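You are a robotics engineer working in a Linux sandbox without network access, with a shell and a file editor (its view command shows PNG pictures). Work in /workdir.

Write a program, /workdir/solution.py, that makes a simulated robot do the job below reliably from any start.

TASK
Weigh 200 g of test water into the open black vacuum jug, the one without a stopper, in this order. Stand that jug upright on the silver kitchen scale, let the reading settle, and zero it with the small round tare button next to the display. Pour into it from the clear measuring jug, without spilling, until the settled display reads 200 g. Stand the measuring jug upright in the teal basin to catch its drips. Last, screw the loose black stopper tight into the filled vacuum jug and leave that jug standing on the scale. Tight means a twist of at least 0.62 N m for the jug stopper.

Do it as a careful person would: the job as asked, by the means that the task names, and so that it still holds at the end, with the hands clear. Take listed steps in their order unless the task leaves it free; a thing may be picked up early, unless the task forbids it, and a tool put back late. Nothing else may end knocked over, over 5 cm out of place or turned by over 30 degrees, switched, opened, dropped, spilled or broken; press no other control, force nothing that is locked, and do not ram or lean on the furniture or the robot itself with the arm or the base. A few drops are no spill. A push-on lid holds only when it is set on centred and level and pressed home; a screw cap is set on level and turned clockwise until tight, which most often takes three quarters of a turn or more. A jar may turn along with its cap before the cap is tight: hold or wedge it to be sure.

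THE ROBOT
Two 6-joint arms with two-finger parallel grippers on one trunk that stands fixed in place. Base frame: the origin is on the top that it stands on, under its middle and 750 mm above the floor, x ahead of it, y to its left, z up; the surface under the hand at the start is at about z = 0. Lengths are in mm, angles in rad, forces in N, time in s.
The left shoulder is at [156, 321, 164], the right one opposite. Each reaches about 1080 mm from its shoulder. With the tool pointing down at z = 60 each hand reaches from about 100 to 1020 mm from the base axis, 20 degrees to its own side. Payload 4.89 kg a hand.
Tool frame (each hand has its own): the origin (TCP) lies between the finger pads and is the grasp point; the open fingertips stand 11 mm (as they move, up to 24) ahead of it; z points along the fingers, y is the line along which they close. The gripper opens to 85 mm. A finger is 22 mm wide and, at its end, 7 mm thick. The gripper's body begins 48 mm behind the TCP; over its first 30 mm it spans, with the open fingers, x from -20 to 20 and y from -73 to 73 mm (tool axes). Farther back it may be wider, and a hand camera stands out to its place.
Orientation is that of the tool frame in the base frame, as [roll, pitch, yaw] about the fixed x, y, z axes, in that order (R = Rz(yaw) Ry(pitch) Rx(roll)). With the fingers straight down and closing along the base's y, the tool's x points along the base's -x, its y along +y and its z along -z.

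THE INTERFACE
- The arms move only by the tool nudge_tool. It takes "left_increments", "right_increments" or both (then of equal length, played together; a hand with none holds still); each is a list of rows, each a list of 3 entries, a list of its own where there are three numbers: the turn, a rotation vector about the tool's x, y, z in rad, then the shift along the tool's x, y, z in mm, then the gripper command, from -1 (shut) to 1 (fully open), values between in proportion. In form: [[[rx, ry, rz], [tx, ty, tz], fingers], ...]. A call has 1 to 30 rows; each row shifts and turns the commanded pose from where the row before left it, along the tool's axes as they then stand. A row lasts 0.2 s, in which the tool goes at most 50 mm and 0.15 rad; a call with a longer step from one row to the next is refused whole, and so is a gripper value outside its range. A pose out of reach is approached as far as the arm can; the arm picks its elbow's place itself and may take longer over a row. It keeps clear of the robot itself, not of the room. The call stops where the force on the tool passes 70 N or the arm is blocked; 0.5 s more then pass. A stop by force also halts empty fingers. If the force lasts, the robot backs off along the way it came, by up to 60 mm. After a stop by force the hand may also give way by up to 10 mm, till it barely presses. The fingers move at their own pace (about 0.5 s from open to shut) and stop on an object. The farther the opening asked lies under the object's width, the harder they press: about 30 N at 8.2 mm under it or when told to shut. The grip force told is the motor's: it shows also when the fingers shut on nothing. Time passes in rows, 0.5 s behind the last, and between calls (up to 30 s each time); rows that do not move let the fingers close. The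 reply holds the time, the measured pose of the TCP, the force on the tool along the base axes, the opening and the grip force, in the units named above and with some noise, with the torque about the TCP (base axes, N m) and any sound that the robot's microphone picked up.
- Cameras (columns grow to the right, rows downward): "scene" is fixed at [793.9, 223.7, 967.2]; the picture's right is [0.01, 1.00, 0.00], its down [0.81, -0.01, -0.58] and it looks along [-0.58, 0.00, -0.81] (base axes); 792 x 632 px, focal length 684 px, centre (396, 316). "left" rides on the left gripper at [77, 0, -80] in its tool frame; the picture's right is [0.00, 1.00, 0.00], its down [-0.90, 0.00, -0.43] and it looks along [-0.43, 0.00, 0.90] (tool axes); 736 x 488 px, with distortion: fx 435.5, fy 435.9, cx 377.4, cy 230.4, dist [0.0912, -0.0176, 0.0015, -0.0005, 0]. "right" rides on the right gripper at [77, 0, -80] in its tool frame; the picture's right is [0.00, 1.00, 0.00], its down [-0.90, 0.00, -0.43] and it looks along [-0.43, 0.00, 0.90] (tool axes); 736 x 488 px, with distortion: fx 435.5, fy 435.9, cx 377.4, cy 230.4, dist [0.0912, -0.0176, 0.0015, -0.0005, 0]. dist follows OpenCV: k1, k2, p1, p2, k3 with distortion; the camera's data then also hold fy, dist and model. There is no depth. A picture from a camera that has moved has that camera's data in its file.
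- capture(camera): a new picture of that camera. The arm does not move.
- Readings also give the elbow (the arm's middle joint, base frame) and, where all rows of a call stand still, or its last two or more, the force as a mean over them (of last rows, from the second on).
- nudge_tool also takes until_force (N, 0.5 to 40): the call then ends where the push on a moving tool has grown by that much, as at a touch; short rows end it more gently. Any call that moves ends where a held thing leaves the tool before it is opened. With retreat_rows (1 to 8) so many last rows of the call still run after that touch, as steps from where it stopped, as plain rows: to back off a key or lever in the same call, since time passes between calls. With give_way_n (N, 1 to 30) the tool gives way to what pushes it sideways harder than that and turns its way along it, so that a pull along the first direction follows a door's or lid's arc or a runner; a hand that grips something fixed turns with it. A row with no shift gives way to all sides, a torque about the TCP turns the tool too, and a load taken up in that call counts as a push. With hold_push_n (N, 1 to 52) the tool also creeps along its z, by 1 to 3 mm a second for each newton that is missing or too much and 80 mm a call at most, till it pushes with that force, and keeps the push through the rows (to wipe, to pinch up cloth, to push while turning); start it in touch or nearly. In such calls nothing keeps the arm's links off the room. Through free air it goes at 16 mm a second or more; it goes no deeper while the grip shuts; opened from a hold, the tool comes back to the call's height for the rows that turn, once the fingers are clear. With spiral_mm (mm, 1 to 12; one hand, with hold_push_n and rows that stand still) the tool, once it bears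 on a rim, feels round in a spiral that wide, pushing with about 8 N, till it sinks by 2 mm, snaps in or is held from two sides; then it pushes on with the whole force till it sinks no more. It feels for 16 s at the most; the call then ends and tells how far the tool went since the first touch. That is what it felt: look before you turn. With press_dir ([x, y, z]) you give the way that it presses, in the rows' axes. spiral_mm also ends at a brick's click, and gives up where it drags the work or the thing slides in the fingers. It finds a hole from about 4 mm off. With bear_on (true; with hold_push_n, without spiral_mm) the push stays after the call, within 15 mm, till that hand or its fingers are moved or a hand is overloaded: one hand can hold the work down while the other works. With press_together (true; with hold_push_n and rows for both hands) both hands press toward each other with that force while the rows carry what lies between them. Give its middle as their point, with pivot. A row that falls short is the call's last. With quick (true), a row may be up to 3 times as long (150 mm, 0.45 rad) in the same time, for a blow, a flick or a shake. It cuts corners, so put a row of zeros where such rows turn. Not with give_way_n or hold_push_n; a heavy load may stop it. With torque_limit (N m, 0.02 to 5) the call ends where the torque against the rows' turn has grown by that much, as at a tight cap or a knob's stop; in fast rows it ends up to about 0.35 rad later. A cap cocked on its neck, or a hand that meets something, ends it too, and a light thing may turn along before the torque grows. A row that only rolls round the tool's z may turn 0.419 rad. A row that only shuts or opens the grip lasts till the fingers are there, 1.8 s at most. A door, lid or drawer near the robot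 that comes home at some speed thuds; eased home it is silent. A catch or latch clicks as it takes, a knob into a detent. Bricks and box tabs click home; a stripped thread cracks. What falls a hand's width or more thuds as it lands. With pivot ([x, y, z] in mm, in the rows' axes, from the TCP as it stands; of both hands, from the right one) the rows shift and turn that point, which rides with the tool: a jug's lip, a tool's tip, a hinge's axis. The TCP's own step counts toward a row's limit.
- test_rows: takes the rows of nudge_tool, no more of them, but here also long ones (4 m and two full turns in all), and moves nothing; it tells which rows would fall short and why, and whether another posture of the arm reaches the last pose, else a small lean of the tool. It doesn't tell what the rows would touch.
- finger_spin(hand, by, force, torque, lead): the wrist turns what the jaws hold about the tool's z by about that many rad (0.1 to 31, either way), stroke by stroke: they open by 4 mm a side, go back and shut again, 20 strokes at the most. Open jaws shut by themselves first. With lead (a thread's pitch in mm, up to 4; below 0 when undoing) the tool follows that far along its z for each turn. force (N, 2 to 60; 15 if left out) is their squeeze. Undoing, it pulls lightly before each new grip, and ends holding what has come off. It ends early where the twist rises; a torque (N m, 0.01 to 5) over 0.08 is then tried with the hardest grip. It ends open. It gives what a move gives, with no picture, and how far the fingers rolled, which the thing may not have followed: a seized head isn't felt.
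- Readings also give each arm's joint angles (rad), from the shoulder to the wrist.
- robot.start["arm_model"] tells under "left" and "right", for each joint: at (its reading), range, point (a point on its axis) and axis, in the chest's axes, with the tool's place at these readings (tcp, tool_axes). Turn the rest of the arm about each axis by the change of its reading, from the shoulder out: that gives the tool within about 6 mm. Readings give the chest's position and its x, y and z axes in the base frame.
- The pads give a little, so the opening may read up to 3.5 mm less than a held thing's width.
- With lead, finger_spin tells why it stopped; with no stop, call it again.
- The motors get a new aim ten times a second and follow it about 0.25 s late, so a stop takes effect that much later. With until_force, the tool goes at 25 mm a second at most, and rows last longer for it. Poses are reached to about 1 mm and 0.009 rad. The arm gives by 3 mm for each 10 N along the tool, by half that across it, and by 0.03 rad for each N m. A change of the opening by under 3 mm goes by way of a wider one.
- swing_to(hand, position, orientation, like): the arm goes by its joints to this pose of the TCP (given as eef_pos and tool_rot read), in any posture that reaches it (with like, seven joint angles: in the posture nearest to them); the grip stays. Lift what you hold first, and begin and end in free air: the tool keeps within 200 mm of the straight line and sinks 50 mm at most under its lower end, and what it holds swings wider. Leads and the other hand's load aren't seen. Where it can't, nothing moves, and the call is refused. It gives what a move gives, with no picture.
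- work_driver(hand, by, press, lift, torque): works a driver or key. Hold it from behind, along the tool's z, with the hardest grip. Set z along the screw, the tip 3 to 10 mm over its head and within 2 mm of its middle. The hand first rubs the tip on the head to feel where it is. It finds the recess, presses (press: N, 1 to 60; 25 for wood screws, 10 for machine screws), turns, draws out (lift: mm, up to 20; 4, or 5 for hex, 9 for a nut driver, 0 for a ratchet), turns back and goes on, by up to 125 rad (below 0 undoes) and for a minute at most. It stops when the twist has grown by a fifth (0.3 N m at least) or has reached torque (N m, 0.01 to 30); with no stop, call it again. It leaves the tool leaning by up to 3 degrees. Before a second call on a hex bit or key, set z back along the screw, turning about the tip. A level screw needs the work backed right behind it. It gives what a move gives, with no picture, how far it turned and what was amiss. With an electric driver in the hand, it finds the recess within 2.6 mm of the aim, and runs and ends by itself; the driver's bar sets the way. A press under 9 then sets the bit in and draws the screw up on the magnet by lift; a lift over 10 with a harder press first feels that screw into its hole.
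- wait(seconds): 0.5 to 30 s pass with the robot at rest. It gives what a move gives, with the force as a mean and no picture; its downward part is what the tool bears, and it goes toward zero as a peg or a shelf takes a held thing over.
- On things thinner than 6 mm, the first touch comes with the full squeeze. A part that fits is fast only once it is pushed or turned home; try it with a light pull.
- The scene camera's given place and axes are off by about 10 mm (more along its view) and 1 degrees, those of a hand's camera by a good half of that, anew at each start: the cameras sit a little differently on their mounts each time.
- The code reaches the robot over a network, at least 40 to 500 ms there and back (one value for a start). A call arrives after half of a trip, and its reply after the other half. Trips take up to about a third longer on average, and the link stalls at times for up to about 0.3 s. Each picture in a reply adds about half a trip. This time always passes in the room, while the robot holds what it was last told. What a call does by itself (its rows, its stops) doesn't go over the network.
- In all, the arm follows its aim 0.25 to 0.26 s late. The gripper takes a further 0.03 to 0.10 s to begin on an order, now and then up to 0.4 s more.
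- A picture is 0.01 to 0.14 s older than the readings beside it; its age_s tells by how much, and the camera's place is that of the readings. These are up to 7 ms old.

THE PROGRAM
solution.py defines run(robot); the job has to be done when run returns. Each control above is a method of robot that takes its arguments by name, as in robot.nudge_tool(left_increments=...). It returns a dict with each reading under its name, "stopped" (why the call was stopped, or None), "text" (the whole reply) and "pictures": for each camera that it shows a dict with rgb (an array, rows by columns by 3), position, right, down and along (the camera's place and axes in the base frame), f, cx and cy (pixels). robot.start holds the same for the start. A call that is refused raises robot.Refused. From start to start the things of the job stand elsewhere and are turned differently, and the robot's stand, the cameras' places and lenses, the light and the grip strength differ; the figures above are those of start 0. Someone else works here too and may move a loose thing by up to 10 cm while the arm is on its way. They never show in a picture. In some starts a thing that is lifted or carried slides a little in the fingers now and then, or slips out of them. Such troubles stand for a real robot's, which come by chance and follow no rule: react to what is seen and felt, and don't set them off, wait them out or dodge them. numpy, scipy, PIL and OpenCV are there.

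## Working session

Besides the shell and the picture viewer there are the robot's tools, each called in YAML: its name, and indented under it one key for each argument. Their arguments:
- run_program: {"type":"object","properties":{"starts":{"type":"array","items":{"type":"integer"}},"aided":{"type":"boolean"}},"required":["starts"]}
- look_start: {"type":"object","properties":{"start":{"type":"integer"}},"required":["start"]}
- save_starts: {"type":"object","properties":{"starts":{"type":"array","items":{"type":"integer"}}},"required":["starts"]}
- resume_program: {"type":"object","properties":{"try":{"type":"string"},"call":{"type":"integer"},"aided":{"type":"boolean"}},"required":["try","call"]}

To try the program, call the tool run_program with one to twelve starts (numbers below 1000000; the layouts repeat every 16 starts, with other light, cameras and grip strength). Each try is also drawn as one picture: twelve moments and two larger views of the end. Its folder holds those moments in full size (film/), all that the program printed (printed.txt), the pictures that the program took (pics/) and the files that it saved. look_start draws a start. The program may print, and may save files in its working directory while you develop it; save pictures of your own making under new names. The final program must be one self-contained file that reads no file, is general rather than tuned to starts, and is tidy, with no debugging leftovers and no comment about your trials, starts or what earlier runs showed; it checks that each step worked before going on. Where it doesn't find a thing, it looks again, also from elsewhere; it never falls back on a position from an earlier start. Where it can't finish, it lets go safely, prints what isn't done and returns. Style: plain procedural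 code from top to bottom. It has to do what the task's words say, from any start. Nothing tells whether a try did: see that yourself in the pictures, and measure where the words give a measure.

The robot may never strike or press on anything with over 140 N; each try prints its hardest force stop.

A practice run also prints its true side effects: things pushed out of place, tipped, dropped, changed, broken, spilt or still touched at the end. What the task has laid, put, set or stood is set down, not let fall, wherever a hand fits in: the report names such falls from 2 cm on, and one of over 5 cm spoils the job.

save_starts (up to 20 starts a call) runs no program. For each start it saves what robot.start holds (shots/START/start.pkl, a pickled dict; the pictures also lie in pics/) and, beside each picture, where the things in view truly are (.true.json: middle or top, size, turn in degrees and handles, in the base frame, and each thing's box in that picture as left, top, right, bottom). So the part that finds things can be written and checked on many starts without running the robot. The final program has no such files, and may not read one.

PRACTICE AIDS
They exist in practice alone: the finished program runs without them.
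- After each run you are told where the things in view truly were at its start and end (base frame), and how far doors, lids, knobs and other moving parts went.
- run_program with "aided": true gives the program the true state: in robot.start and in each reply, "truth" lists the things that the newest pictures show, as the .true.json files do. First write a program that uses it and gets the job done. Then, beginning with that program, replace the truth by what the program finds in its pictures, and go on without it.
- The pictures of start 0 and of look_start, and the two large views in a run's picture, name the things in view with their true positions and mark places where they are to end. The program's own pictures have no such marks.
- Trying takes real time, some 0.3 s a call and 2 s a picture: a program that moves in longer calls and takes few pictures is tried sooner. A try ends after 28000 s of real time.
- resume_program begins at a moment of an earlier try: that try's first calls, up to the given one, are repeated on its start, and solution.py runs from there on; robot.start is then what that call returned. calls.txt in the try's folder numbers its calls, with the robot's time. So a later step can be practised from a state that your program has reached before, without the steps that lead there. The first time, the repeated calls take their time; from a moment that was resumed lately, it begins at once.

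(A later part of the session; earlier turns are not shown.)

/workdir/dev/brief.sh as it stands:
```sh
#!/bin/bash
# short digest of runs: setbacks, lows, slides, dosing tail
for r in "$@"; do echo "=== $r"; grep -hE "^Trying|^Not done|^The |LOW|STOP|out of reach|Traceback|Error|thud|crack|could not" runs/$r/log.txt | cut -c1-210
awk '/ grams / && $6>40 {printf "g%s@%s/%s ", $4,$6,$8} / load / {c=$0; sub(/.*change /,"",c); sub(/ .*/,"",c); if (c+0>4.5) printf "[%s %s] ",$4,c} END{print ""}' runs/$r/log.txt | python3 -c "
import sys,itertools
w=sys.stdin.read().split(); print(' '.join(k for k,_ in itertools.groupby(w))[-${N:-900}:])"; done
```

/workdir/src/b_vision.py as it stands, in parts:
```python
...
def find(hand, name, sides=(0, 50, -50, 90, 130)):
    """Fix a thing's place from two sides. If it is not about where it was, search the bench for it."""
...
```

```bash
cd /workdir; N=500 dev/brief.sh 022_start60 022_start47 022_start41 022_start42 022_start52; echo; cat runs/022_start37/log.txt | cut -c1-220
```

```text
=== 022_start60
The display reads 201 g.
375 551s place jug locate<find<insert_stopper 4 None [395.  62.   0. 155.] q 0.20  LOW
Trying to set the stopper into the vacuum jug: the vacuum jug is not to be seen.
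521 806s    STOP follow<twist_on<screw_stroke stopped in row 7 (left hand): the torque grew by the amount asked; the commanded pose is now the measured one
522 809s    STOP follow<twist_on<screw_stroke stopped in row 10 (left hand): the torque grew by the amount asked; the commanded pose is now the measured one
The job is done.
9@55.50/55.50 g20@55.50/55.50 g49@58.00/58.00 g64@58.00/58.00 g74@58.00/58.00 g104@60.50/60.50 g120@60.50/60.50 g129@60.50/60.50 g135@60.50/60.50 g151@62.36/62.36 g161@62.36/62.36 g166@62.36/62.36 g170@62.36/62.36 g174@62.36/62.36 g178@62.36/62.36 g181@62.36/62.36 g183@62.36/62.36 g184@62.36/62.36 g186@62.81/62.81 g188@62.81/62.81 g189@62.81/62.81 g191@63.13/63.13 g194@63.13/63.13 g197@63.13/63.13 g195@57.93/62.93 g197@57.93/63.18 g197@57.93/63.43 g197@57.93/63.68 g201@57.93/63.93 [measure 12.8]
=== 022_start47
422 574s place jug locate<find<insert_stopper 4 None [392.7  90.3   0.  150.7] q 0.21  LOW
Trying to set the stopper into the vacuum jug: the vacuum jug is not to be seen.
460 638s place jug locate<look_again 6 30.0 [164.  206.3   0.    2.2] q 0.27  LOW
558 809s    STOP follow<twist_on<screw_stroke stopped in row 7 (left hand): the torque grew by the amount asked; the commanded pose is now the measured one
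559 811s    STOP follow<twist_on<screw_stroke stopped in row 6 (left hand): the torque grew by the amount asked; the commanded pose is now the measured one
The job is done.
 g180@63.03/63.03 g183@63.03/63.03 g185@63.03/63.03 g186@63.03/63.03 g188@63.43/63.43 g190@63.43/63.43 g192@63.43/63.43 g193@63.43/63.43 g194@63.43/63.43 g195@63.43/63.43 g192@58.23/63.23 g192@63.48/63.48 g192@63.73/63.73 g192@63.98/63.98 g192@64.23/64.23 g193@64.23/64.23 g194@64.23/64.23 g195@59.03/64.03 g195@59.03/64.28 g195@59.03/64.53 g195@59.03/64.78 g195@59.03/65.03 [measure 4.7-] g196@59.03/65.28 [measure 5.2-] g196@59.03/65.53 [measure 6.0] g199@59.03/64.28 g200@59.03/64.28 [measure 4.6]
=== 022_start41
The display reads 205 g.
Trying to screw the stopper tight: the vacuum jug has been moved.
496 754s place jug locate<look_again 8 30.0 [265.2 164.2   0.    0.3] q 0.26  LOW
550 860s    STOP follow<twist_on<screw_stroke stopped in row 7 (left hand): the torque grew by the amount asked; the commanded pose is now the measured one
551 863s    STOP follow<twist_on<screw_stroke stopped in row 5 (left hand): the torque grew by the amount asked; the commanded pose is now the measured one
The job is done.
9.50/59.50 g127@62.00/62.00 g140@62.00/62.00 g148@62.00/62.00 g153@62.00/62.00 g158@62.00/62.00 g162@62.00/62.00 g166@62.00/62.00 g168@62.00/62.00 g172@62.91/62.91 g176@62.91/62.91 g179@62.91/62.91 g181@62.91/62.91 g182@62.91/62.91 g184@63.43/63.43 g188@63.43/63.43 g191@63.43/63.43 g193@63.43/63.43 g194@63.43/63.43 g195@63.43/63.43 g196@63.43/63.43 g193@58.23/63.23 g193@58.23/63.48 g193@58.23/63.73 g193@58.23/63.98 g193@58.23/64.23 g193@58.23/64.48 g194@58.23/64.73 [measure 6.6] g205@58.23/63.48
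=== 022_start42
433 772s    STOP follow<twist_on<screw_stroke stopped in row 7 (left hand): the torque grew by the amount asked; the commanded pose is now the measured one
434 775s    STOP follow<twist_on<screw_stroke stopped in row 6 (left hand): the torque grew by the amount asked; the commanded pose is now the measured one
The job is done.
7.00/57.00 g48@57.00/57.00 g80@59.50/59.50 g95@59.50/59.50 g106@59.50/59.50 g113@59.50/59.50 g133@61.99/61.99 g149@61.99/61.99 g158@61.99/61.99 g165@61.99/61.99 g169@61.99/61.99 g172@61.99/61.99 g174@61.99/61.99 g176@62.73/62.73 g180@62.73/62.73 g178@62.73/62.73 g180@63.36/63.36 g184@63.36/63.36 g188@63.36/63.36 g190@63.36/63.36 g191@63.36/63.36 g192@63.36/63.36 g192@63.61/63.61 g194@63.61/63.61 g196@63.61/63.61 g197@63.61/63.61 g197@58.41/63.41 g198@58.41/63.66 g199@58.41/63.91 g200@58.41/63.91
=== 022_start52
473 754s    STOP follow<twist_on<screw_stroke stopped in row 8 (left hand): the torque grew by the amount asked; the commanded pose is now the measured one
474 757s    STOP follow<twist_on<screw_stroke stopped in row 4 (left hand): the torque grew by the amount asked; the commanded pose is now the measured one
The job is done.
9.50/59.50 g147@61.53/61.53 g158@61.53/61.53 g165@61.53/61.53 g170@61.53/61.53 g173@61.53/61.53 g174@61.53/61.53 g172@62.27/62.27 g178@62.27/62.27 g182@62.27/62.27 g184@62.27/62.27 g185@62.27/62.27 g186@62.70/62.70 g187@62.70/62.70 g188@63.07/63.07 g192@63.07/63.07 g194@63.07/63.07 g196@63.07/63.07 g197@63.07/63.07 g198@57.87/62.87 g198@57.87/63.12 g198@57.87/63.37 g198@57.87/63.62 g198@57.87/63.87 g198@57.87/64.12 g198@57.87/64.37 g199@57.87/64.62 g199@57.87/64.87 g200@57.87/65.12 [measure 6.0]

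21 37s calib right 4 [-3.26 -0.69 -1.34] [ 2.73  2.94 -6.32]
40 68s calib left 4 [ 3.01 -2.28 -7.62] [-0.11  1.93  1.83]
40 68s place jug locate<survey 8 None [ 261.4  337.5    0.  -142.4] q 0.43  
40 68s place measure locate<survey 8 None [ 429.1 -193.7    0.   111.1] q 0.44  
40 68s place basin locate<survey 8 None [460.6  49.1   0.    0. ] q 0.80  
40 68s place stopper locate<survey 8 None [250.1 -91.1   0.    0. ] q 0.53  
40 68s place stack locate<survey 8 None [ 241.4 -231.3    0.     0. ] q 0.62  
40 68s place scale locate<survey 8 None [173.3  16.6   0.   -0. ] q 0.76  
49 106s place scale locate<find<stand_jug_on_scale 2 130.0 [172.   16.6   0.   -0.1] q 0.74  
49 106s    room travel<try_travel<find 12 -41
53 112s    room travel<try_travel<find 12 -81
57 117s place jug locate<find<stand_jug_on_scale 2 130.0 [ 261.4  337.7    0.  -142.3] q 0.44  
64 140s place jug locate<confirm<stand_jug_on_scale 1 15.0 [ 262.2  337.     0.  -142.1] q 0.47  
75 153s shut left grip<stand_jug_on_scale 78.1 [ 1.7 -1.2  3. ]
77 157s weight left 4.59
78 157s    STOP follow<go<stand_jug_on_scale stopped in row 26 (left hand): the held thing left the tool; the commanded pose is now the measured one
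78 163s    OFF go<stand_jug_on_scale 31 [261.8 103.1 239.4] [261.8 103.1 239.4] [ 0.6  -0.21  0.    1.99  1.58  1.51  0.3 ] ["left joints allow a turn about the tool's z of: [3.316, -2.618]", 'stopped in row 26 (left han
Trying to stand the vacuum jug on the scale: the left arm was stopped on its way (stopped in row 26 (left hand): the held thing left the tool; the commanded pose is now the measured one).
126 240s place scale locate<look_again 8 130.0 [173.1  17.    0.   -0.1] q 0.57  
126 240s place jug locate<look_again 8 130.0 [155.5 300.9   0.  103.4] q 0.13  LOW
126 240s place jug locate<look_again 8 None [260.8 207.1   0.  -41.3] q 0.32  
126 240s place jug locate<look_again 8 30.0 [260.  208.3   9.  -40.8] q 0.32  
126 240s place jug locate<look_again 8 30.0 [260.5 208.5  18.  -41.4] q 0.30  
126 240s place measure locate<look_again 8 130.0 [ 429.  -193.8    0.   110.9] q 0.44  
126 240s place basin locate<look_again 8 130.0 [460.6  49.1   0.    0. ] q 0.78  
126 240s place stopper locate<look_again 8 130.0 [250.4 -90.9   0.    0. ] q 0.53  
126 240s place stack locate<look_again 8 130.0 [ 241.4 -231.1    0.     0. ] q 0.61  
135 275s place scale locate<find<stand_jug_on_scale 2 130.0 [172.   16.7   0.   -0. ] q 0.62  
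143 285s place jug locate<find<stand_jug_on_scale 2 130.0 [262.  207.5   0.  -39.7] q 0.30  
143 285s place jug locate<find<stand_jug_on_scale 2 30.0 [261.4 208.    9.  -36.9] q 0.27  LOW
143 285s place jug locate<find<stand_jug_on_scale 2 30.0 [257.4 206.8  18.  -38.1] q 0.26  LOW
149 304s place jug locate<confirm<stand_jug_on_scale 1 15.0 [261.9 207.    0.  -41.8] q 0.35  
153 310s touch left close_in<stand_jug_on_scale [261.9 207.5 212.5] short by [-0.03  0.5  12.5 ] [-0.5  0.4 -0.2]
Trying to stand the vacuum jug on the scale: the left fingers met something on their way.
201 386s place scale locate<look_again 8 130.0 [173.2  17.    0.   -0.1] q 0.61  
201 386s place jug locate<look_again 8 130.0 [259.8 207.5   0.  -41. ] q 0.31  
201 386s place jug locate<look_again 8 30.0 [259.9 208.2   9.  -41.1] q 0.31  
201 386s place jug locate<look_again 8 30.0 [260.4 208.5  18.  -40.5] q 0.30  
201 386s place measure locate<look_again 8 130.0 [ 429.2 -193.8    0.   111.1] q 0.44  
201 386s place basin locate<look_again 8 130.0 [460.5  49.2   0.    0. ] q 0.78  
201 386s place stopper locate<look_again 8 130.0 [250.6 -90.8   0.    0. ] q 0.52  
201 386s place stack locate<look_again 8 130.0 [ 241.5 -231.1    0.     0. ] q 0.61  
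210 414s place scale locate<find<stand_jug_on_scale 2 130.0 [171.9  16.6   0.   -0. ] q 0.63  
218 424s place jug locate<find<stand_jug_on_scale 2 130.0 [261.8 207.6   0.  -39.9] q 0.30  
218 424s place jug locate<find<stand_jug_on_scale 2 30.0 [261.4 207.6   9.  -36.7] q 0.27  
218 424s place jug locate<find<stand_jug_on_scale 2 30.0 [257.4 206.5  18.  -37.9] q 0.26  LOW
224 442s place jug locate<confirm<stand_jug_on_scale 1 15.0 [261.9 207.    0.  -41.3] q 0.36  
230 450s touch left close_in<stand_jug_on_scale [262.4 206.1 210.4] short by [ 0.49 -0.88 10.4 ] [-1.  -0.4  3.1]
Trying to stand the vacuum jug on the scale: the left fingers met something on their way.
278 527s place scale locate<look_again 8 130.0 [173.1  17.1   0.   -0.1] q 0.62  
278 527s place jug locate<look_again 8 130.0 [259.8 207.8   0.  -40.8] q 0.31  
278 527s place jug locate<look_again 8 30.0 [260.  208.3   9.  -41. ] q 0.31  
278 527s place jug locate<look_again 8 30.0 [260.2 208.4  18.  -41.2] q 0.31  
278 527s place measure locate<look_again 8 130.0 [ 428.9 -193.6    0.   110.9] q 0.44  
278 527s place basin locate<look_again 8 130.0 [460.5  49.2   0.    0. ] q 0.78  
278 527s place stopper locate<look_again 8 130.0 [250.6 -90.8   0.    0. ] q 0.54  
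278 527s place stack locate<look_again 8 130.0 [ 241.3 -231.1    0.     0. ] q 0.62  
287 551s place scale locate<find<stand_jug_on_scale 2 130.0 [171.7  16.5   0.   -0.1] q 0.61  
295 561s place jug locate<find<stand_jug_on_scale 2 130.0 [262.1 207.4   0.  -40.4] q 0.30  
295 561s place jug locate<find<stand_jug_on_scale 2 30.0 [261.5 208.2   9.  -36.6] q 0.26  LOW
295 561s place jug locate<find<stand_jug_on_scale 2 30.0 [257.3 207.1  18.  -38.1] q 0.25  LOW
301 579s place jug locate<confirm<stand_jug_on_scale 1 15.0 [261.8 207.    0.  -42.1] q 0.35  
307 587s touch left close_in<stand_jug_on_scale [262.  207.3 211.7] short by [ 0.15  0.28 11.7 ] [ 0.3 -0.1  1.4]
Trying to stand the vacuum jug on the scale: the left fingers met something on their way.
355 664s place scale locate<look_again 8 130.0 [173.2  16.8   0.   -0.1] q 0.62  
355 664s place jug locate<look_again 8 130.0 [259.8 207.6   0.  -41. ] q 0.32  
355 664s place jug locate<look_again 8 30.0 [260.8 207.5   9.  -40.9] q 0.32  
355 664s place jug locate<look_again 8 30.0 [260.3 208.7  18.  -41.2] q 0.31  
355 664s place measure locate<look_again 8 130.0 [ 429.  -193.9    0.   111.1] q 0.44  
355 664s place basin locate<look_again 8 130.0 [460.5  49.    0.    0. ] q 0.79  
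355 664s place stopper locate<look_again 8 130.0 [250.4 -90.9   0.    0. ] q 0.52  
355 664s place stack locate<look_again 8 130.0 [ 241.3 -231.2    0.     0. ] q 0.62  
364 692s place scale locate<find<stand_jug_on_scale 2 130.0 [171.9  16.8   0.   -0.1] q 0.61  
372 702s place jug locate<find<stand_jug_on_scale 2 130.0 [262.  207.7   0.  -39.9] q 0.29  
372 702s place jug locate<find<stand_jug_on_scale 2 30.0 [261.1 208.3   9.  -36.8] q 0.27  LOW
372 702s place jug locate<find<stand_jug_on_scale 2 30.0 [255.4 203.2  18.  -33.7] q 0.26  LOW
378 720s place jug locate<confirm<stand_jug_on_scale 1 15.0 [262.  207.3   0.  -40.8] q 0.35  
382 726s touch left close_in<stand_jug_on_scale [262.9 206.1 211.9] short by [ 0.9  -1.17 11.9 ] [ 0.   0.  -0.4]
Trying to stand the vacuum jug on the scale: the left fingers met something on their way.
Not done: stand the vacuum jug on the scale; zero the scale; pour 200 g of water; stand the measuring jug in the basin; set the stopper into the vacuum jug; screw the stopper tight.
392 744s end
```

View /workdir/runs/022_start37/film.png

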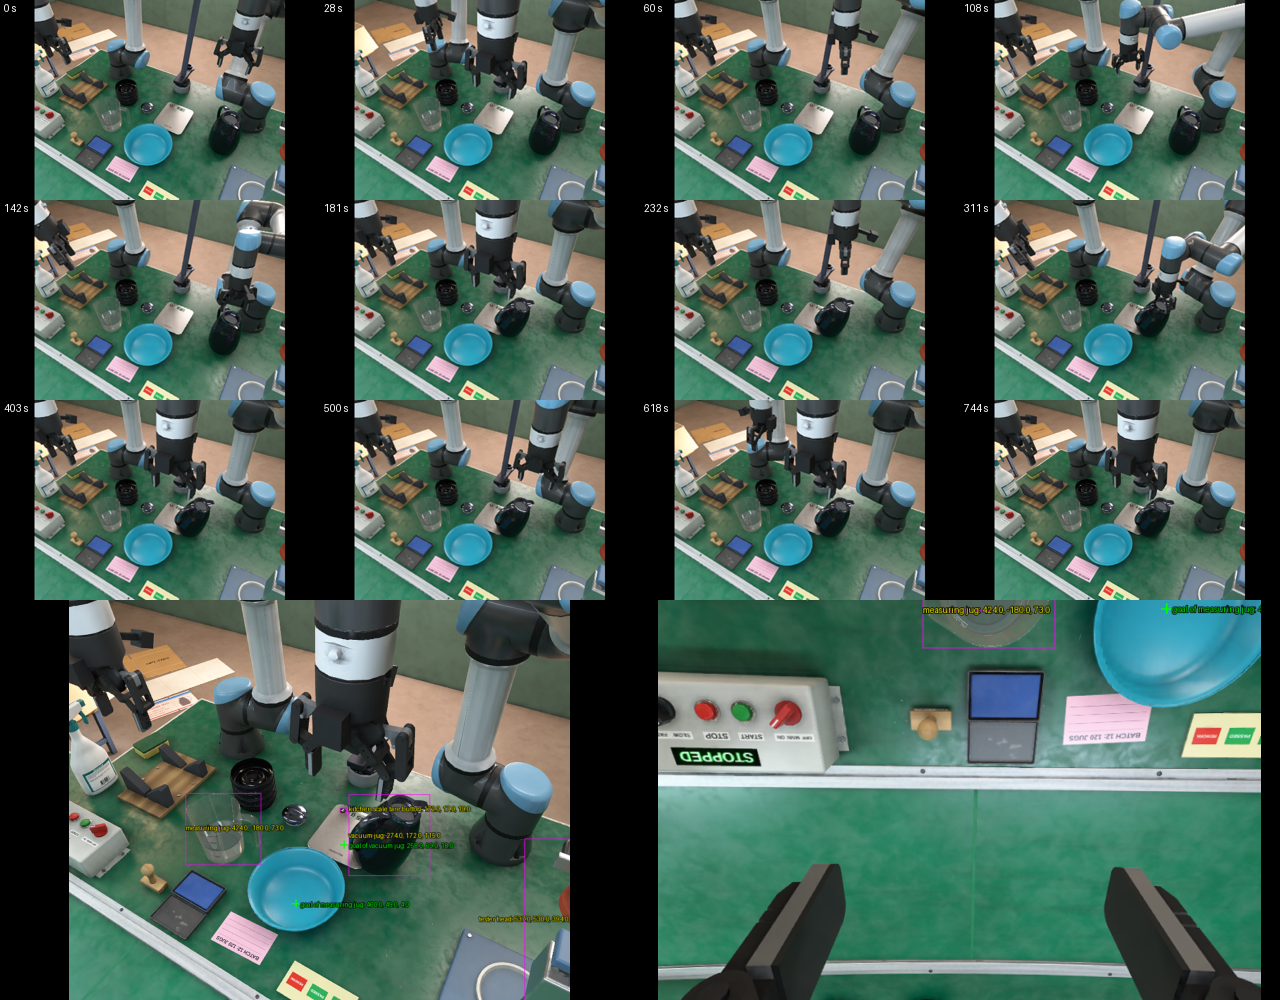

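```bash
cd /workdir
grep -E " load | grams " runs/022_start41/log.txt | cut -c1-130 | sed -n 8,200p | uniq -f2; sed -n '/ 205 /,$p' runs/022_start41/log.txt | grep -v "turn q7" | cut -c1-200
```

```text
151 251s grams 0 tilt 0.00 brink 47.00 real 0.00 ocr 
180 290s load measure take_measure<pour change 4.0 q 0.58 [ 2.2  0.8 -0.1] 0.6 w 21.4 
187 311s load measure pour change 0.8 q 0.57 [-0.3 -0.2  0.1] -0.1 w 21.2 
201 328s grams 0 tilt 47.00 brink 47.00 real 47.02 ocr 
206 332s load measure re_aim<stream<dose change 4.4- q 0.57 [ 0.3 -1.3  1.6] -1.0 w 21.6 
208 336s grams 0 tilt 49.50 brink 49.50 real 49.20 ocr 
211 338s load measure re_aim<stream<dose change 1.2- q 0.56 [-0.3  0.1  0.7] 0.5 w 21.6 
213 342s grams 0 tilt 52.00 brink 52.00 real 52.00 ocr 
216 344s load measure re_aim<stream<dose change 3.1- q 0.55 [-0.9 -1.2  2.6] -0.0 w 21.6 
218 348s grams 0 tilt 54.50 brink 54.50 real 54.47 ocr 
220 350s grams 2 tilt 54.50 brink 54.50 real 54.47 ocr 
221 350s load measure re_aim<stream<dose change 3.9- q 0.57 [-0.2 -1.3  2. ] -0.6 w 21.6 
223 354s grams 21 tilt 57.00 brink 57.00 real 56.87 ocr 
225 356s grams 35 tilt 57.00 brink 57.00 real 56.87 ocr 
226 356s load measure re_aim<stream<dose change 0.7- q 0.57 [-0.2  0.2  0.3] 0.3 w 21.3 
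228 360s grams 69 tilt 59.50 brink 59.50 real 59.57 ocr 
230 362s grams 87 tilt 59.50 brink 59.50 real 59.57 ocr 
232 363s grams 98 tilt 59.50 brink 59.50 real 59.57 ocr 
234 365s grams 105 tilt 59.50 brink 59.50 real 59.57 ocr 
235 365s load measure re_aim<stream<dose change 0.8- q 0.57 [-0.2  0.2  0.4] 0.3 w 21.3 
237 369s grams 127 tilt 62.00 brink 62.00 real 61.80 ocr 
239 370s grams 140 tilt 62.00 brink 62.00 real 61.80 ocr 
241 372s grams 148 tilt 62.00 brink 62.00 real 61.80 ocr 
243 373s grams 153 tilt 62.00 brink 62.00 real 61.80 ocr 
245 375s grams 158 tilt 62.00 brink 62.00 real 61.80 ocr 
247 376s grams 162 tilt 62.00 brink 62.00 real 61.80 ocr 
249 378s grams 166 tilt 62.00 brink 62.00 real 61.80 ocr 
251 379s grams 168 tilt 62.00 brink 62.00 real 61.80 ocr 
252 379s load measure re_aim<stream<dose change 0.5- q 0.56 [ 0.2  0.2 -0.4] -0.0 w 21.3 
254 382s grams 172 tilt 62.91 brink 62.91 real 62.66 ocr 
256 384s grams 176 tilt 62.91 brink 62.91 real 62.66 ocr 
258 385s grams 179 tilt 62.91 brink 62.91 real 62.66 ocr 
260 387s grams 181 tilt 62.91 brink 62.91 real 62.66 ocr 
262 388s grams 182 tilt 62.91 brink 62.91 real 62.66 ocr 
263 388s load measure re_aim<stream<dose change 1.0- q 0.57 [-0.3  0.2  0.5] 0.4 w 21.3 
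265 391s grams 184 tilt 63.43 brink 63.43 real 63.41 ocr 
267 392s grams 188 tilt 63.43 brink 63.43 real 63.41 ocr 
269 394s grams 191 tilt 63.43 brink 63.43 real 63.41 ocr 
271 395s grams 193 tilt 63.43 brink 63.43 real 63.41 ocr 
273 397s grams 194 tilt 63.43 brink 63.43 real 63.41 ocr 
275 398s grams 195 tilt 63.43 brink 63.43 real 63.41 ocr 
277 400s grams 196 tilt 63.43 brink 63.43 real 63.41 ocr 
281 403s grams 193 tilt 58.23 brink 63.23 real 58.48 ocr 
286 407s load measure re_aim<dose<pour change 2.1- q 0.57 [-0.7  0.2  1. ] 0.9 w 21.3 
288 416s grams 193 tilt 58.23 brink 63.23 real 58.48 ocr 
290 417s grams 193 tilt 58.23 brink 63.23 real 58.59 ocr 
293 419s load measure re_aim<dose<pour change 0.7- q 0.55 [ 0.1  0.2 -0.3] 0.1 w 21.3 
295 428s grams 193 tilt 58.23 brink 63.48 real 58.31 ocr 
300 431s load measure re_aim<dose<pour change 1.9- q 0.57 [-0.7  0.2  0.9] 0.8 w 21.3 
302 440s grams 193 tilt 58.23 brink 63.73 real 58.36 ocr 
304 442s grams 193 tilt 58.23 brink 63.73 real 58.48 ocr 
307 444s load measure re_aim<dose<pour change 2.7- q 0.56 [-0.1 -1.   1.4] -0.5 w 21.3 
309 452s grams 193 tilt 58.23 brink 63.98 real 58.48 ocr 
314 456s load measure re_aim<dose<pour change 2.4- q 0.56 [-0.9  0.2  1.1] 1.1 w 21.3 
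317 466s grams 193 tilt 58.23 brink 64.23 real 58.31 ocr 
319 468s grams 193 tilt 58.23 brink 64.23 real 58.36 ocr 
322 469s load measure re_aim<dose<pour change 3.1- q 0.56 [-1.   0.3  1.1] 1.4 w 21.3 
325 480s grams 193 tilt 58.23 brink 64.48 real 58.08 ocr 
327 481s grams 193 tilt 58.23 brink 64.48 real 58.19 ocr 
330 483s load measure re_aim<dose<pour change 2.5- q 0.56 [-0.6 -1.   2. ] 0.3 w 21.3 
333 493s grams 194 tilt 58.23 brink 64.73 real 58.08 ocr 
335 495s grams 194 tilt 58.23 brink 64.73 real 58.19 ocr 
338 496s load measure re_aim<dose<pour change 6.6 q 0.55 [-2.6 -0.1  3.4] 2.8 w 21.3 
341 506s grams 205 tilt 58.23 brink 63.48 real 58.60 ocr 
348 516s grams 205 tilt 20.00 brink 63.48 real 19.99 ocr 
360 530s load measure stand_measure_in_basin change 1.9 q 0.53 [ 0.  -0.8  0.1] -0.5 w 21.3 
341 506s grams 205 tilt 58.23 brink 63.48 real 58.60 ocr 
343 508s grams 205 tilt 58.23 brink 63.48 real 58.60 ocr 
345 510s grams 205 tilt 58.23 brink 63.48 real 58.60 ocr 
348 516s grams 205 tilt 20.00 brink 63.48 real 19.99 ocr 
350 518s grams 205 tilt 20.00 brink 63.48 real 19.99 ocr 
352 520s grams 205 tilt 20.00 brink 63.48 real 19.99 ocr 
The display reads 205 g.
359 530s place basin locate<stand_measure_in_basin 1 130.0 [459.1 142.    0.    0. ] q 0.78  
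360 530s load measure stand_measure_in_basin change 1.9 q 0.53 [ 0.  -0.8  0.1] -0.5 w 21.3 
365 541s touch right set_down<stand_measure_in_basin [459.7  74.8 127.1] short by [ 0.23 -0.98 15.85] [ 0.9 -1.1 -2.8]
369 545s place measure locate<confirm<stand_measure_in_basin 1 15.0 [459.4 152.3   4.  -90.3] q 0.36  
381 567s place jug locate<find<insert_stopper 2 130.0 [262.1 166.6  18.    2.3] q 0.41  
381 567s place jug locate<find<insert_stopper 2 30.0 [260.7 171.8   0.    2.7] q 0.31  
381 567s place jug locate<find<insert_stopper 2 30.0 [261.  170.6   9.    2.5] q 0.33  
389 582s place stopper locate<find<take_stopper 2 130.0 [249.8   2.5   0.    0. ] q 0.68  
394 588s place stopper locate<confirm<take_stopper 1 15.0 [249.4   2.9   0.    0. ] q 0.71  
407 604s shut right grip<take_stopper<insert_stopper 71.0 [-0.1  0.   2.6]
412 613s place jug locate<confirm<insert_stopper 1 15.0 [262.9 166.6  18.    2.7] q 0.43  
420 626s touch right insert_stopper [264.9 166.6 238. ] short by [2.05 0.   8.  ] [ 0.3 -0.6  0.2]
441 664s shut right grip<hold_handle<screw_stopper_tight 16.4 [0.1 1.1 0.1]
443 666s place jug locate<confirm<screw_stopper_tight 1 15.0 [265.7 173.5  18.    2.7] q 0.30  
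Trying to screw the stopper tight: the vacuum jug has been moved.
455 683s     ['right hand would fall short: row 2, 3, 4, 5, 6, 7, 8, 9, 10, 11, 12, 13, 14, 15, 16, 17, 18, 19, 20, 21, 22, 23, 24, 25, 26, 27 (row 2: the arm would meet the other arm; short by 22.0 m
456 683s     ['right hand would fall short: row 3, 4, 5, 6, 7, 8, 9, 10, 11, 12, 13, 14 (row 3: the arm would meet the other arm; short by 56.0 mm and 0.0 rad; another posture of the arm reaches the l
456 683s    room travel<clear_hand<clear_hands 14 -6
496 754s place scale locate<look_again 8 130.0 [172.4 111.    0.   -0.2] q 0.58  
496 754s place jug locate<look_again 8 130.0 [265.3 167.6  18.    1.8] q 0.37  
496 754s place jug locate<look_again 8 30.0 [265.2 164.2   0.    0.3] q 0.26  LOW
496 754s place jug locate<look_again 8 30.0 [265.2 166.    9.    1.6] q 0.32  
496 754s place measure locate<look_again 8 130.0 [460.1 154.1   4.  -90.1] q 0.40  
496 754s place basin locate<look_again 8 130.0 [460.7 143.2   0.    0. ] q 0.68  
496 754s place stack locate<look_again 8 130.0 [ 239.5 -137.4    0.     0. ] q 0.61  
519 804s shut right grip<hold_handle<screw_stopper_tight 16.5 [ 0.6 -0.5 -0.1]
521 806s place jug locate<confirm<screw_stopper_tight 1 15.0 [267.1 168.7  18.    2.6] q 0.31  
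528 816s shut left grip<screw_stopper_tight 70.4 [-4.3  0.3  4.2]
546 852s shut left grip<screw_stopper_tight 70.7 [-6.   0.7  4.1]
550 860s    STOP follow<twist_on<screw_stroke stopped in row 7 (left hand): the torque grew by the amount asked; the commanded pose is now the measured one
550 863s    OFF twist_on<screw_stroke<screw_stopper_tight 10 [267.  169.3 236.2] [267.  169.3 236.2] [ 0.46 -0.46  0.    2.2   1.74  1.58  0.12] ["left joints allow a turn about the tool's z of: [3.14
551 863s    STOP follow<twist_on<screw_stroke stopped in row 5 (left hand): the torque grew by the amount asked; the commanded pose is now the measured one
551 865s    OFF twist_on<screw_stroke<screw_stopper_tight 10 [267.1 170.1 236.3] [267.1 170.1 236.3] [ 0.46 -0.46  0.    2.2   1.74  1.58  0.04] ["left joints allow a turn about the tool's z of: [2.96
562 884s place jug locate<confirm<screw_stopper_tight 1 15.0 [268.6 171.3  18.   -2.6] q 0.37  
The job is done.
563 886s end
```

```bash
cd /workdir; for s in 60 47; do echo == $s; sed -n '/confirm<stand_measure/,/look_again/p' runs/022_start$s/log.txt | cut -c1-200; grep -A12 "look_again" runs/022_start$s/log.txt | tail -14 | cut -c1-160; done
```

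```text
== 60
349 514s place measure locate<confirm<stand_measure_in_basin 1 15.0 [386.3 188.5   4.  -90.9] q 0.36  
350 516s    room rest<insert_stopper 5 26
352 520s    room travel<try_travel<find 14 -1
352 520s    room travel<try_travel<find 14 -11
353 520s     ['right hand would fall short: row 9, 10, 11, 12, 13, 14, 15, 16 (row 9: the arm would meet the other arm; short by 16.0 mm and 0.122 rad; another posture of the arm reaches the last pose
354 520s     ['right hand would fall short: row 11, 12, 13, 14, 15, 16 (row 11: the arm would meet the other arm; short by 30.0 mm and 0.262 rad; another posture of the arm reaches the last pose)'] in
354 520s    room travel<try_travel<find 14 2
358 520s    room travel<try_travel<find 14 8
358 520s    room travel<try_travel<find 14 -25
375 551s place jug locate<find<insert_stopper 4 None [395.  62.   0. 155.] q 0.20  LOW
Trying to set the stopper into the vacuum jug: the vacuum jug is not to be seen.
421 625s place scale locate<look_again 8 130.0 [ 98.3 147.7   0.   -0. ] q 0.65  
421 625s place stopper locate<look_again 8 130.0 [175.5  40.    0.    0. ] q 0.53  
421 625s place stack locate<look_again 8 130.0 [ 166.3 -100.7    0.     0. ] q 0.61  
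422 640s    room rest<insert_stopper 5 26
432 654s place jug locate<find<insert_stopper 2 130.0 [179.7 200.7  18.    9.7] q 0.42  
432 654s place jug locate<find<insert_stopper 2 30.0 [175.8 209.7   0.    7.6] q 0.32  
432 654s place jug locate<find<insert_stopper 2 30.0 [177.5 205.6   9.    9.4] q 0.38  
437 654s    room travel<try_travel<find 14 15
444 673s place stopper locate<find<take_stopper 2 130.0 [176.5  38.6   0.    0. ] q 0.65  
449 679s place stopper locate<confirm<take_stopper 1 15.0 [176.5  39.3   0.    0. ] q 0.69  
460 693s shut right grip<take_stopper<insert_stopper 70.8 [ 0.6 -1.1  2.4]
465 702s place jug locate<confirm<insert_stopper 1 15.0 [179.7 200.   18.    7.4] q 0.37  
472 714s touch right insert_stopper [180.2 199.9 238.8] short by [ 0.48 -0.09  8.8 ] [2.1 0.7 0. ]
493 754s shut right grip<hold_handle<screw_stopper_tight 16.5 [ 1.5 -0.2  0.3]
495 755s place jug locate<confirm<screw_stopper_tight 1 15.0 [178.4 200.3  18.    8.5] q 0.30  
== 47
401 539s place measure locate<confirm<stand_measure_in_basin 1 15.0 [384.1 229.6   4.  -89.2] q 0.37  
402 540s    room rest<insert_stopper 5 15
404 544s    room travel<try_travel<find 14 2
404 544s    room travel<try_travel<find 14 -7
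405 544s     ['right hand would fall short: row 7, 8, 9, 10, 11, 12, 13, 14, 15 (row 7: the arm would meet the other arm; short by 4.0 mm and 0.035 rad; another posture of the arm reaches the last pos
405 544s    room travel<try_travel<find 14 3
405 544s    room travel<try_travel<find 14 0
405 544s    room travel<try_travel<find 14 -30
422 574s place jug locate<find<insert_stopper 4 None [392.7  90.3   0.  150.7] q 0.21  LOW
Trying to set the stopper into the vacuum jug: the vacuum jug is not to be seen.
449 616s    room travel<try_travel<overview 10 2
449 616s    room travel<try_travel<overview 8 -1
460 638s place scale locate<look_again 6 130.0 [ 77.7 147.5   0.   -0.1] q 0.66  
460 638s place stopper locate<look_again 6 130.0 [154.8  39.1   0.    0. ] q 0.49  
460 638s place stack locate<look_again 6 130.0 [ 145.3 -101.2    0.     0. ] q 0.63  
461 651s    room rest<insert_stopper 5 15
471 664s place jug locate<find<insert_stopper 2 130.0 [166.2 203.6  18.    1.5] q 0.37  
471 664s place jug locate<find<insert_stopper 2 30.0 [163.4 212.3   0.   -0.2] q 0.31  
471 664s place jug locate<find<insert_stopper 2 30.0 [164.6 208.7   9.    1. ] q 0.34  
471 664s    room travel<try_travel<find 14 4
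477 672s    room travel<try_travel<find 14 9
481 682s place stopper locate<find<take_stopper 2 130.0 [155.2  39.9   0.    0. ] q 0.59  
488 682s    room travel<take_stopper<insert_stopper 14 13
492 688s place stopper locate<confirm<take_stopper 1 15.0 [154.7  39.6   0.    0. ] q 0.75  
500 699s shut right grip<take_stopper<insert_stopper 70.7 [-0.6  0.3  3.3]
506 713s place jug locate<confirm<insert_stopper 1 15.0 [165.8 203.1  18.    3.2] q 0.43  
511 722s touch right insert_stopper [165.9 203.4 239.1] short by [0.07 0.28 9.1 ] [0.3 0.9 0.7]
```

```bash
cd /workdir; for r in 020_start34 020_start39 020_start43 020_start45 018_start35 018_start46 018_start32; do echo == $r; python3 - $r <<'E'
import re,sys
last=None;out=[]
for l in open('/workdir/runs/%s/log.txt'%sys.argv[1]):
    m=re.search(r'grams (\d+) tilt ([\d.]+) brink ([\d.]+) real ([\d.]+)',l)
    if m: last=m.groups()
    m=re.search(r'(\d+)s load measure (\S+) change (\S+) q \S+ \[.*?\] (\S+) w.*tilt (\S+) true (\S+)',l)
    if m and last and int(last[0])>100: out.append('%ss %s g%s b%s ch%s rot%s  true-believed %.1f'%(m[1],m[2][7:12],last[0],last[2],m[3],m[4],float(m[6])-float(m[5])))
print('\n'.join(out))
E
done
```

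```text
== 020_start34
370s strea g120 b59.50 ch2.8- rot-0.5  true-believed 1.9
383s strea g180 b61.79 ch0.3- rot0.0  true-believed 1.4
392s strea g192 b62.36 ch0.4- rot-0.0  true-believed 1.6
404s dose< g193 b62.41 ch4.0- rot-1.5  true-believed 1.5
415s dose< g193 b62.41 ch0.6- rot0.2  true-believed 1.5
427s dose< g193 b62.66 ch3.2- rot-0.8  true-believed 0.6
439s dose< g193 b62.91 ch1.1- rot0.5  true-believed 1.4
451s dose< g193 b63.16 ch2.2- rot-0.0  true-believed 0.4
464s dose< g193 b63.41 ch1.8- rot0.8  true-believed 0.5
476s dose< g194 b63.66 ch2.3- rot1.0  true-believed 0.6
488s dose< g196 b63.91 ch2.5- rot-0.4  true-believed 0.7
499s dose< g196 b63.91 ch1.8- rot0.8  true-believed 0.5
510s dose< g197 b64.16 ch3.0- rot0.5  true-believed 0.5
521s dose< g198 b64.41 ch16.2 rot5.3  true-believed 1.7
532s dose< g199 b62.91 ch0.5- rot0.1  true-believed 1.4
542s dose< g199 b62.91 ch0.2- rot0.0  true-believed 1.5
552s dose< g199 b63.16 ch0.1- rot-0.0  true-believed 1.6
578s easur g200 b63.41 ch0.8 rot0.2  true-believed 1.7
== 020_start39
438s strea g131 b59.50 ch3.5- rot-0.9  true-believed 1.6
453s strea g178 b61.47 ch0.5- rot0.1  true-believed 1.4
471s strea g191 b62.10 ch0.6- rot-0.3  true-believed 1.9
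488s dose< g198 b62.16 ch4.5- rot-1.2  true-believed 1.7
499s dose< g198 b62.16 ch4.2- rot-1.1  true-believed 1.5
512s dose< g198 b62.41 ch3.7- rot-1.1  true-believed 1.4
523s dose< g198 b62.66 ch3.8- rot-1.1  true-believed 1.7
535s dose< g199 b62.91 ch4.2- rot-0.8  true-believed 1.5
546s dose< g199 b62.91 ch4.1- rot-1.4  true-believed 1.4
582s easur g200 b63.16 ch5.3 rot-1.6  true-believed 1.0
== 020_start43
613s strea g105 b59.50 ch0.3- rot0.0  true-believed 0.4
624s strea g159 b62.00 ch0.0- rot0.0  true-believed 0.1
637s strea g186 b63.17 ch0.4- rot0.2  true-believed -0.2
642s strea g184 b63.57 ch2.0- rot0.5  true-believed 0.6
659s dose< g195 b63.83 ch0.7- rot0.2  true-believed -0.1
670s dose< g196 b63.83 ch0.6- rot0.1  true-believed -0.1
682s dose< g196 b64.08 ch0.8- rot0.3  true-believed -0.1
693s dose< g197 b64.33 ch0.7- rot0.3  true-believed -0.1
704s dose< g198 b64.58 ch1.1- rot0.6  true-believed -0.1
715s dose< g198 b64.58 ch1.1- rot0.6  true-believed -0.1
727s dose< g198 b64.83 ch12.2 rot3.9  true-believed 0.9
738s dose< g198 b63.58 ch0.1- rot0.1  true-believed 1.1
749s dose< g199 b63.83 ch0.9- rot0.4  true-believed 1.0
759s dose< g199 b63.83 ch8.2 rot1.8  true-believed 0.0
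770s dose< g199 b62.58 ch4.4- rot0.7  true-believed -0.1
779s dose< g199 b62.83 ch0.2- rot-0.0  true-believed 0.0
789s dose< g199 b63.08 ch3.3- rot0.3  true-believed 0.0
799s dose< g199 b63.33 ch3.4- rot0.3  true-believed -0.1
809s dose< g199 b63.58 ch4.0- rot0.5  true-believed 0.0
819s dose< g199 b63.83 ch3.3- rot1.2  true-believed -0.1
829s dose< g199 b64.08 ch0.5- rot0.2  true-believed 0.0
839s dose< g199 b64.33 ch0.3- rot0.1  true-believed -0.1
867s easur g200 b64.58 ch0.5 rot0.1  true-believed -0.2
== 020_start45
393s strea g147 b62.00 ch0.4- rot0.0  true-believed 0.0
404s strea g188 b63.51 ch0.7- rot0.1  true-believed 0.7
418s dose< g194 b63.66 ch1.5- rot0.5  true-believed 0.0
428s dose< g194 b63.66 ch1.8- rot0.7  true-believed 0.0
439s dose< g194 b63.91 ch6.1 rot1.7  true-believed 1.9
450s dose< g195 b62.66 ch4.0- rot-1.6  true-believed 1.0
460s dose< g196 b62.91 ch3.2- rot-1.2  true-believed 1.1
470s dose< g196 b63.16 ch3.4- rot-1.3  true-believed 1.4
479s dose< g198 b63.41 ch1.7- rot0.6  true-believed 1.1
488s dose< g198 b63.41 ch2.4- rot0.2  true-believed 1.1
497s dose< g199 b63.66 ch2.4- rot0.9  true-believed 1.1
506s dose< g199 b63.66 ch2.8- rot1.0  true-believed 0.1
514s dose< g199 b63.91 ch4.0- rot1.3  true-believed 0.1
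543s easur g200 b64.16 ch3.9 rot0.2  true-believed 0.7
== 018_start35
406s strea g127 b59.50 ch1.2- rot-0.3  true-believed 1.4
418s strea g176 b61.59 ch0.5- rot-0.0  true-believed 1.4
428s strea g188 b62.27 ch0.4- rot0.1  true-believed 1.6
446s dose< g193 b62.41 ch2.3- rot-0.4  true-believed 1.4
458s dose< g193 b62.41 ch0.5- rot0.0  true-believed 1.4
470s dose< g194 b62.61 ch3.6- rot-1.4  true-believed 1.4
483s dose< g194 b62.81 ch0.9- rot-0.2  true-believed 1.5
496s dose< g197 b63.01 ch3.8- rot-1.5  true-believed 1.4
507s dose< g197 b63.01 ch1.0- rot-0.2  true-believed 1.5
518s dose< g197 b63.21 ch1.4- rot-0.2  true-believed 1.4
552s easur g200 b63.41 ch3.0 rot-1.0  true-believed 0.7
== 018_start46
578s strea g109 b59.50 ch0.9- rot0.3  true-believed 0.8
595s strea g177 b62.00 ch1.6- rot-0.6  true-believed 1.1
602s strea g176 b62.66 ch1.3- rot0.2  true-believed 0.6
612s strea g188 b63.34 ch1.0- rot0.2  true-believed 0.9
621s strea g191 b63.69 ch2.9- rot0.9  true-believed 0.6
635s dose< g197 b63.74 ch2.1- rot0.8  true-believed 0.3
648s dose< g197 b63.74 ch2.7- rot1.2  true-believed 0.3
661s dose< g197 b63.94 ch3.1- rot1.4  true-believed 0.2
674s dose< g197 b64.14 ch4.0- rot1.2  true-believed 0.0
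687s dose< g197 b64.34 ch3.7- rot1.6  true-believed 0.3
700s dose< g197 b64.54 ch3.6- rot1.5  true-believed 0.1
713s dose< g197 b64.74 ch3.6- rot1.4  true-believed -0.7
726s dose< g197 b64.94 ch3.6- rot1.5  true-believed -0.9
740s dose< g198 b65.14 ch5.6- rot2.4  true-believed -0.9
753s dose< g198 b65.14 ch5.3- rot2.1  true-believed -0.9
766s dose< g198 b65.34 ch5.2- rot2.2  true-believed -1.7
779s dose< g198 b65.54 ch6.4 rot2.2  true-believed 1.2
793s dose< g199 b64.24 ch1.1- rot0.5  true-believed 0.9
805s dose< g199 b64.24 ch0.8- rot0.4  true-believed 0.1
817s dose< g199 b64.44 ch1.5- rot0.6  true-believed 0.1
850s easur g200 b64.64 ch6.2 rot2.0  true-believed -2.1
== 018_start32
368s strea g121 b59.50 ch0.6- rot-0.2  true-believed 1.6
380s strea g174 b61.76 ch0.7- rot0.2  true-believed 1.1
394s strea g189 b62.50 ch0.8- rot-0.2  true-believed 1.3
399s strea g190 b62.81 ch1.1- rot-0.4  true-believed 1.3
417s dose< g197 b62.90 ch0.6- rot0.2  true-believed 0.7
429s dose< g198 b62.90 ch0.3- rot-0.1  true-believed 1.1
440s dose< g198 b62.90 ch0.3- rot0.1  true-believed 1.0
451s dose< g198 b63.10 ch0.7- rot0.3  true-believed 0.7
482s easur g200 b63.30 ch0.5 rot0.1  true-believed 0.9
```

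```bash
cd /workdir; cat dev/vis.py; ls runs/022_start37/*.pkl | xargs -n1 basename | tr '\n' ' '; echo; ls runs/018_start44/*.pkl | xargs -n1 basename | head -40| tr '\n' ' '; echo; grep -E " load " runs/022_start60/log.txt | tail -8 | cut -c1-130
```

```text
import sys; sys.path.insert(0,'/workdir/dev')
from data import *
import data,time
DEBUG=False
exec(open('/workdir/src/a_motion.py').read()); exec(open('/workdir/src/b_vision.py').read())
np.set_printoptions(precision=2,suppress=True,linewidth=200)
bot.correction={}; bot.mount={}; bot.places={}
def use(s):
    bot.correction[s.hand]=s.correction; bot.mount[s.hand]=s.mount; bot.places=dict(s.believed); return s
def load(run,pat='s*'):
    S=data.shots(run,pat)
    for s in S:
        s.edges=None
        if isinstance(s.load,dict): s.load=SimpleNamespace(**s.load)
        use(s)
    return S
def draw(s,name,pose,im=None,col=(255,0,0)):
    use(s); im=s.rgb.copy() if im is None else im
    L=outline(name,seen_from(pose,camera(s)[0])); c,r,i=project(s,carried(pose,L[:,:3]))
    for x,y in zip(c[i],r[i]): cv2.circle(im,(int(round(x)),int(round(y))),1,col,-1)
    return im
def err(p,t,name):
    d=p-t; d[3]=np.degrees(wrap(d[3])) if name in('jug','measure','scale') else 0; return d[[0,1,3]]
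def true_measure(s):
    """true pose of the measuring jug from truth (tilt toward the lip assumed)"""
    t=s.truth['measuring jug']; c=np.array(t['centre'],float); h=np.array(t['handles'][0],float)
    yaw=radians(t['yaw']); R=turn(UP*yaw)@turn([0,-radians(t['tilt']),0])
    return c-R@np.array([15,0,72.5]),R
def with_blinds(s):
    """rebuild blinds for shots saved without them"""
    use(s)
    if hasattr(s,'blinds'): return s
    k=int(s.file.split('start')[-1].split('/')[0])%16
    st=pickle.load(open(f'/workdir/shots/{k}/start.pkl','rb'))
    bot.arms={h:{a:np.array(v,float) for a,v in m.items()} for h,m in st['arm_model'].items()}
    bot.chest=np.array(st["chest axes"],float).T,np.array(st["chest position"],float)
    bot.load={'left':None,'right':None}; q=usual_posture(s.hand,tool_pose(s))
    if 'r_confirm_scale' in s.file:
        bot.places['jug']=np.r_[on_thing(bot.places['scale'],PAN+(5,3,12)),0]
    s.blinds=blinds({s.hand:q} if q is not None else {}); return s
s006_r_overview_survey.pkl s010_r_overview_survey.pkl s014_r_overview_survey.pkl s019_r_overview_survey.pkl s025_l_overview_survey.pkl s029_l_overview_survey.pkl s033_l_overview_survey.pkl s038_l_overview_survey.pkl s045_l_find_scale.pkl s049_l_find_scale.pkl s053_l_find_jug.pkl s057_l_find_jug.pkl s064_l_confirm_jug.pkl s092_r_overview_look_again.pkl s096_r_overview_look_again.pkl s100_r_overview_look_again.pkl s105_r_overview_look_again.pkl s111_l_overview_look_again.pkl s115_l_overview_look_again.pkl s119_l_overview_look_again.pkl s124_l_overview_look_again.pkl s131_l_find_scale.pkl s135_l_find_scale.pkl s139_l_find_jug.pkl s143_l_find_jug.pkl s149_l_confirm_jug.pkl s167_r_overview_look_again.pkl s171_r_overview_look_again.pkl s175_r_overview_look_again.pkl s180_r_overview_look_again.pkl s186_l_overview_look_again.pkl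 s190_l_overview_look_again.pkl s194_l_overview_look_again.pkl s199_l_overview_look_again.pkl s206_l_find_scale.pkl s210_l_find_scale.pkl s214_l_find_jug.pkl s218_l_find_jug.pkl s224_l_confirm_jug.pkl s244_r_overview_look_again.pkl s248_r_overview_look_again.pkl s252_r_overview_look_again.pkl s257_r_overview_look_again.pkl s263_l_overview_look_again.pkl s267_l_overview_look_again.pkl s271_l_overview_look_again.pkl s276_l_overview_look_again.pkl s283_l_find_scale.pkl s287_l_find_scale.pkl s291_l_find_jug.pkl s295_l_find_jug.pkl s301_l_confirm_jug.pkl s321_r_overview_look_again.pkl s325_r_overview_look_again.pkl s329_r_overview_look_again.pkl s334_r_overview_look_again.pkl s340_l_overview_look_again.pkl s344_l_overview_look_again.pkl s348_l_overview_look_again.pkl s353_l_overview_look_again.pkl s360_l_find_scale.pkl s364_l_find_scale.pkl s368_l_find_jug.pkl s372_l_find_jug.pkl s378_l_confirm_jug.pkl 
s006_r_overview_survey.pkl s009_r_overview_survey.pkl s012_r_overview_survey.pkl s016_r_overview_survey.pkl s020_l_overview_survey.pkl s023_l_overview_survey.pkl s026_l_overview_survey.pkl s030_l_overview_survey.pkl s035_l_find_scale.pkl s038_l_find_scale.pkl s041_l_find_jug.pkl s044_l_find_jug.pkl s048_l_confirm_jug.pkl s065_r_confirm_scale.pkl s076_l_confirm_jug.pkl s080_l_face_display_zero_scale.pkl s081_l_grams_shown_settled_grams.pkl s083_l_grams_shown_settled_grams.pkl s085_l_grams_shown_settled_grams.pkl s091_l_confirm_scale.pkl s107_l_face_display_zero_scale.pkl s108_l_grams_shown_settled_grams.pkl s110_l_grams_shown_settled_grams.pkl s112_l_grams_shown_settled_grams.pkl s117_r_find_measure.pkl s120_r_find_measure.pkl s123_l_face_display_pour.pkl s124_l_grams_shown_settled_grams.pkl s126_l_grams_shown_settled_grams.pkl s128_l_grams_shown_settled_grams.pkl s131_r_confirm_measure.pkl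 s142_r_confirm_measure.pkl s149_r_check_load_take_measure.pkl s153_r_check_load_pour.pkl s155_l_confirm_scale.pkl s157_l_confirm_jug.pkl s163_l_grams_shown_settled_grams.pkl s165_l_grams_shown_settled_grams.pkl s167_l_grams_shown_settled_grams.pkl s168_r_check_load_re_aim.pkl 
274 406s load measure re_aim<stream<dose change 2.6- q 0.58 [-0.7 -1.   2.3] 0.1 w 21.3 
287 417s load measure re_aim<dose<pour change 0.3- q 0.58 [ 0.  0. -0.] 0.1 w 21.3 
294 428s load measure re_aim<dose<pour change 0.8- q 0.58 [-0.1  0.1  0.3] 0.3 w 21.3 
301 440s load measure re_aim<dose<pour change 2.1- q 0.58 [-0.7 -0.1  1.2] 0.7 w 21.3 
308 450s load measure re_aim<dose<pour change 1.2- q 0.58 [-0.4 -0.1  0.7] 0.4 w 21.3 
315 460s load measure re_aim<dose<pour change 3.1- q 0.59 [-1.  -1.1  2.4] 0.3 w 21.3 
322 471s load measure re_aim<dose<pour change 3.3- q 0.59 [-1.1 -1.1  2.5] 0.4 w 21.3 
340 499s load measure stand_measure_in_basin change 12.8 q 0.52 [-1.4 -0.3  4.3] -3.2 w 21.4 xargs: basename: terminated by signal 13
```

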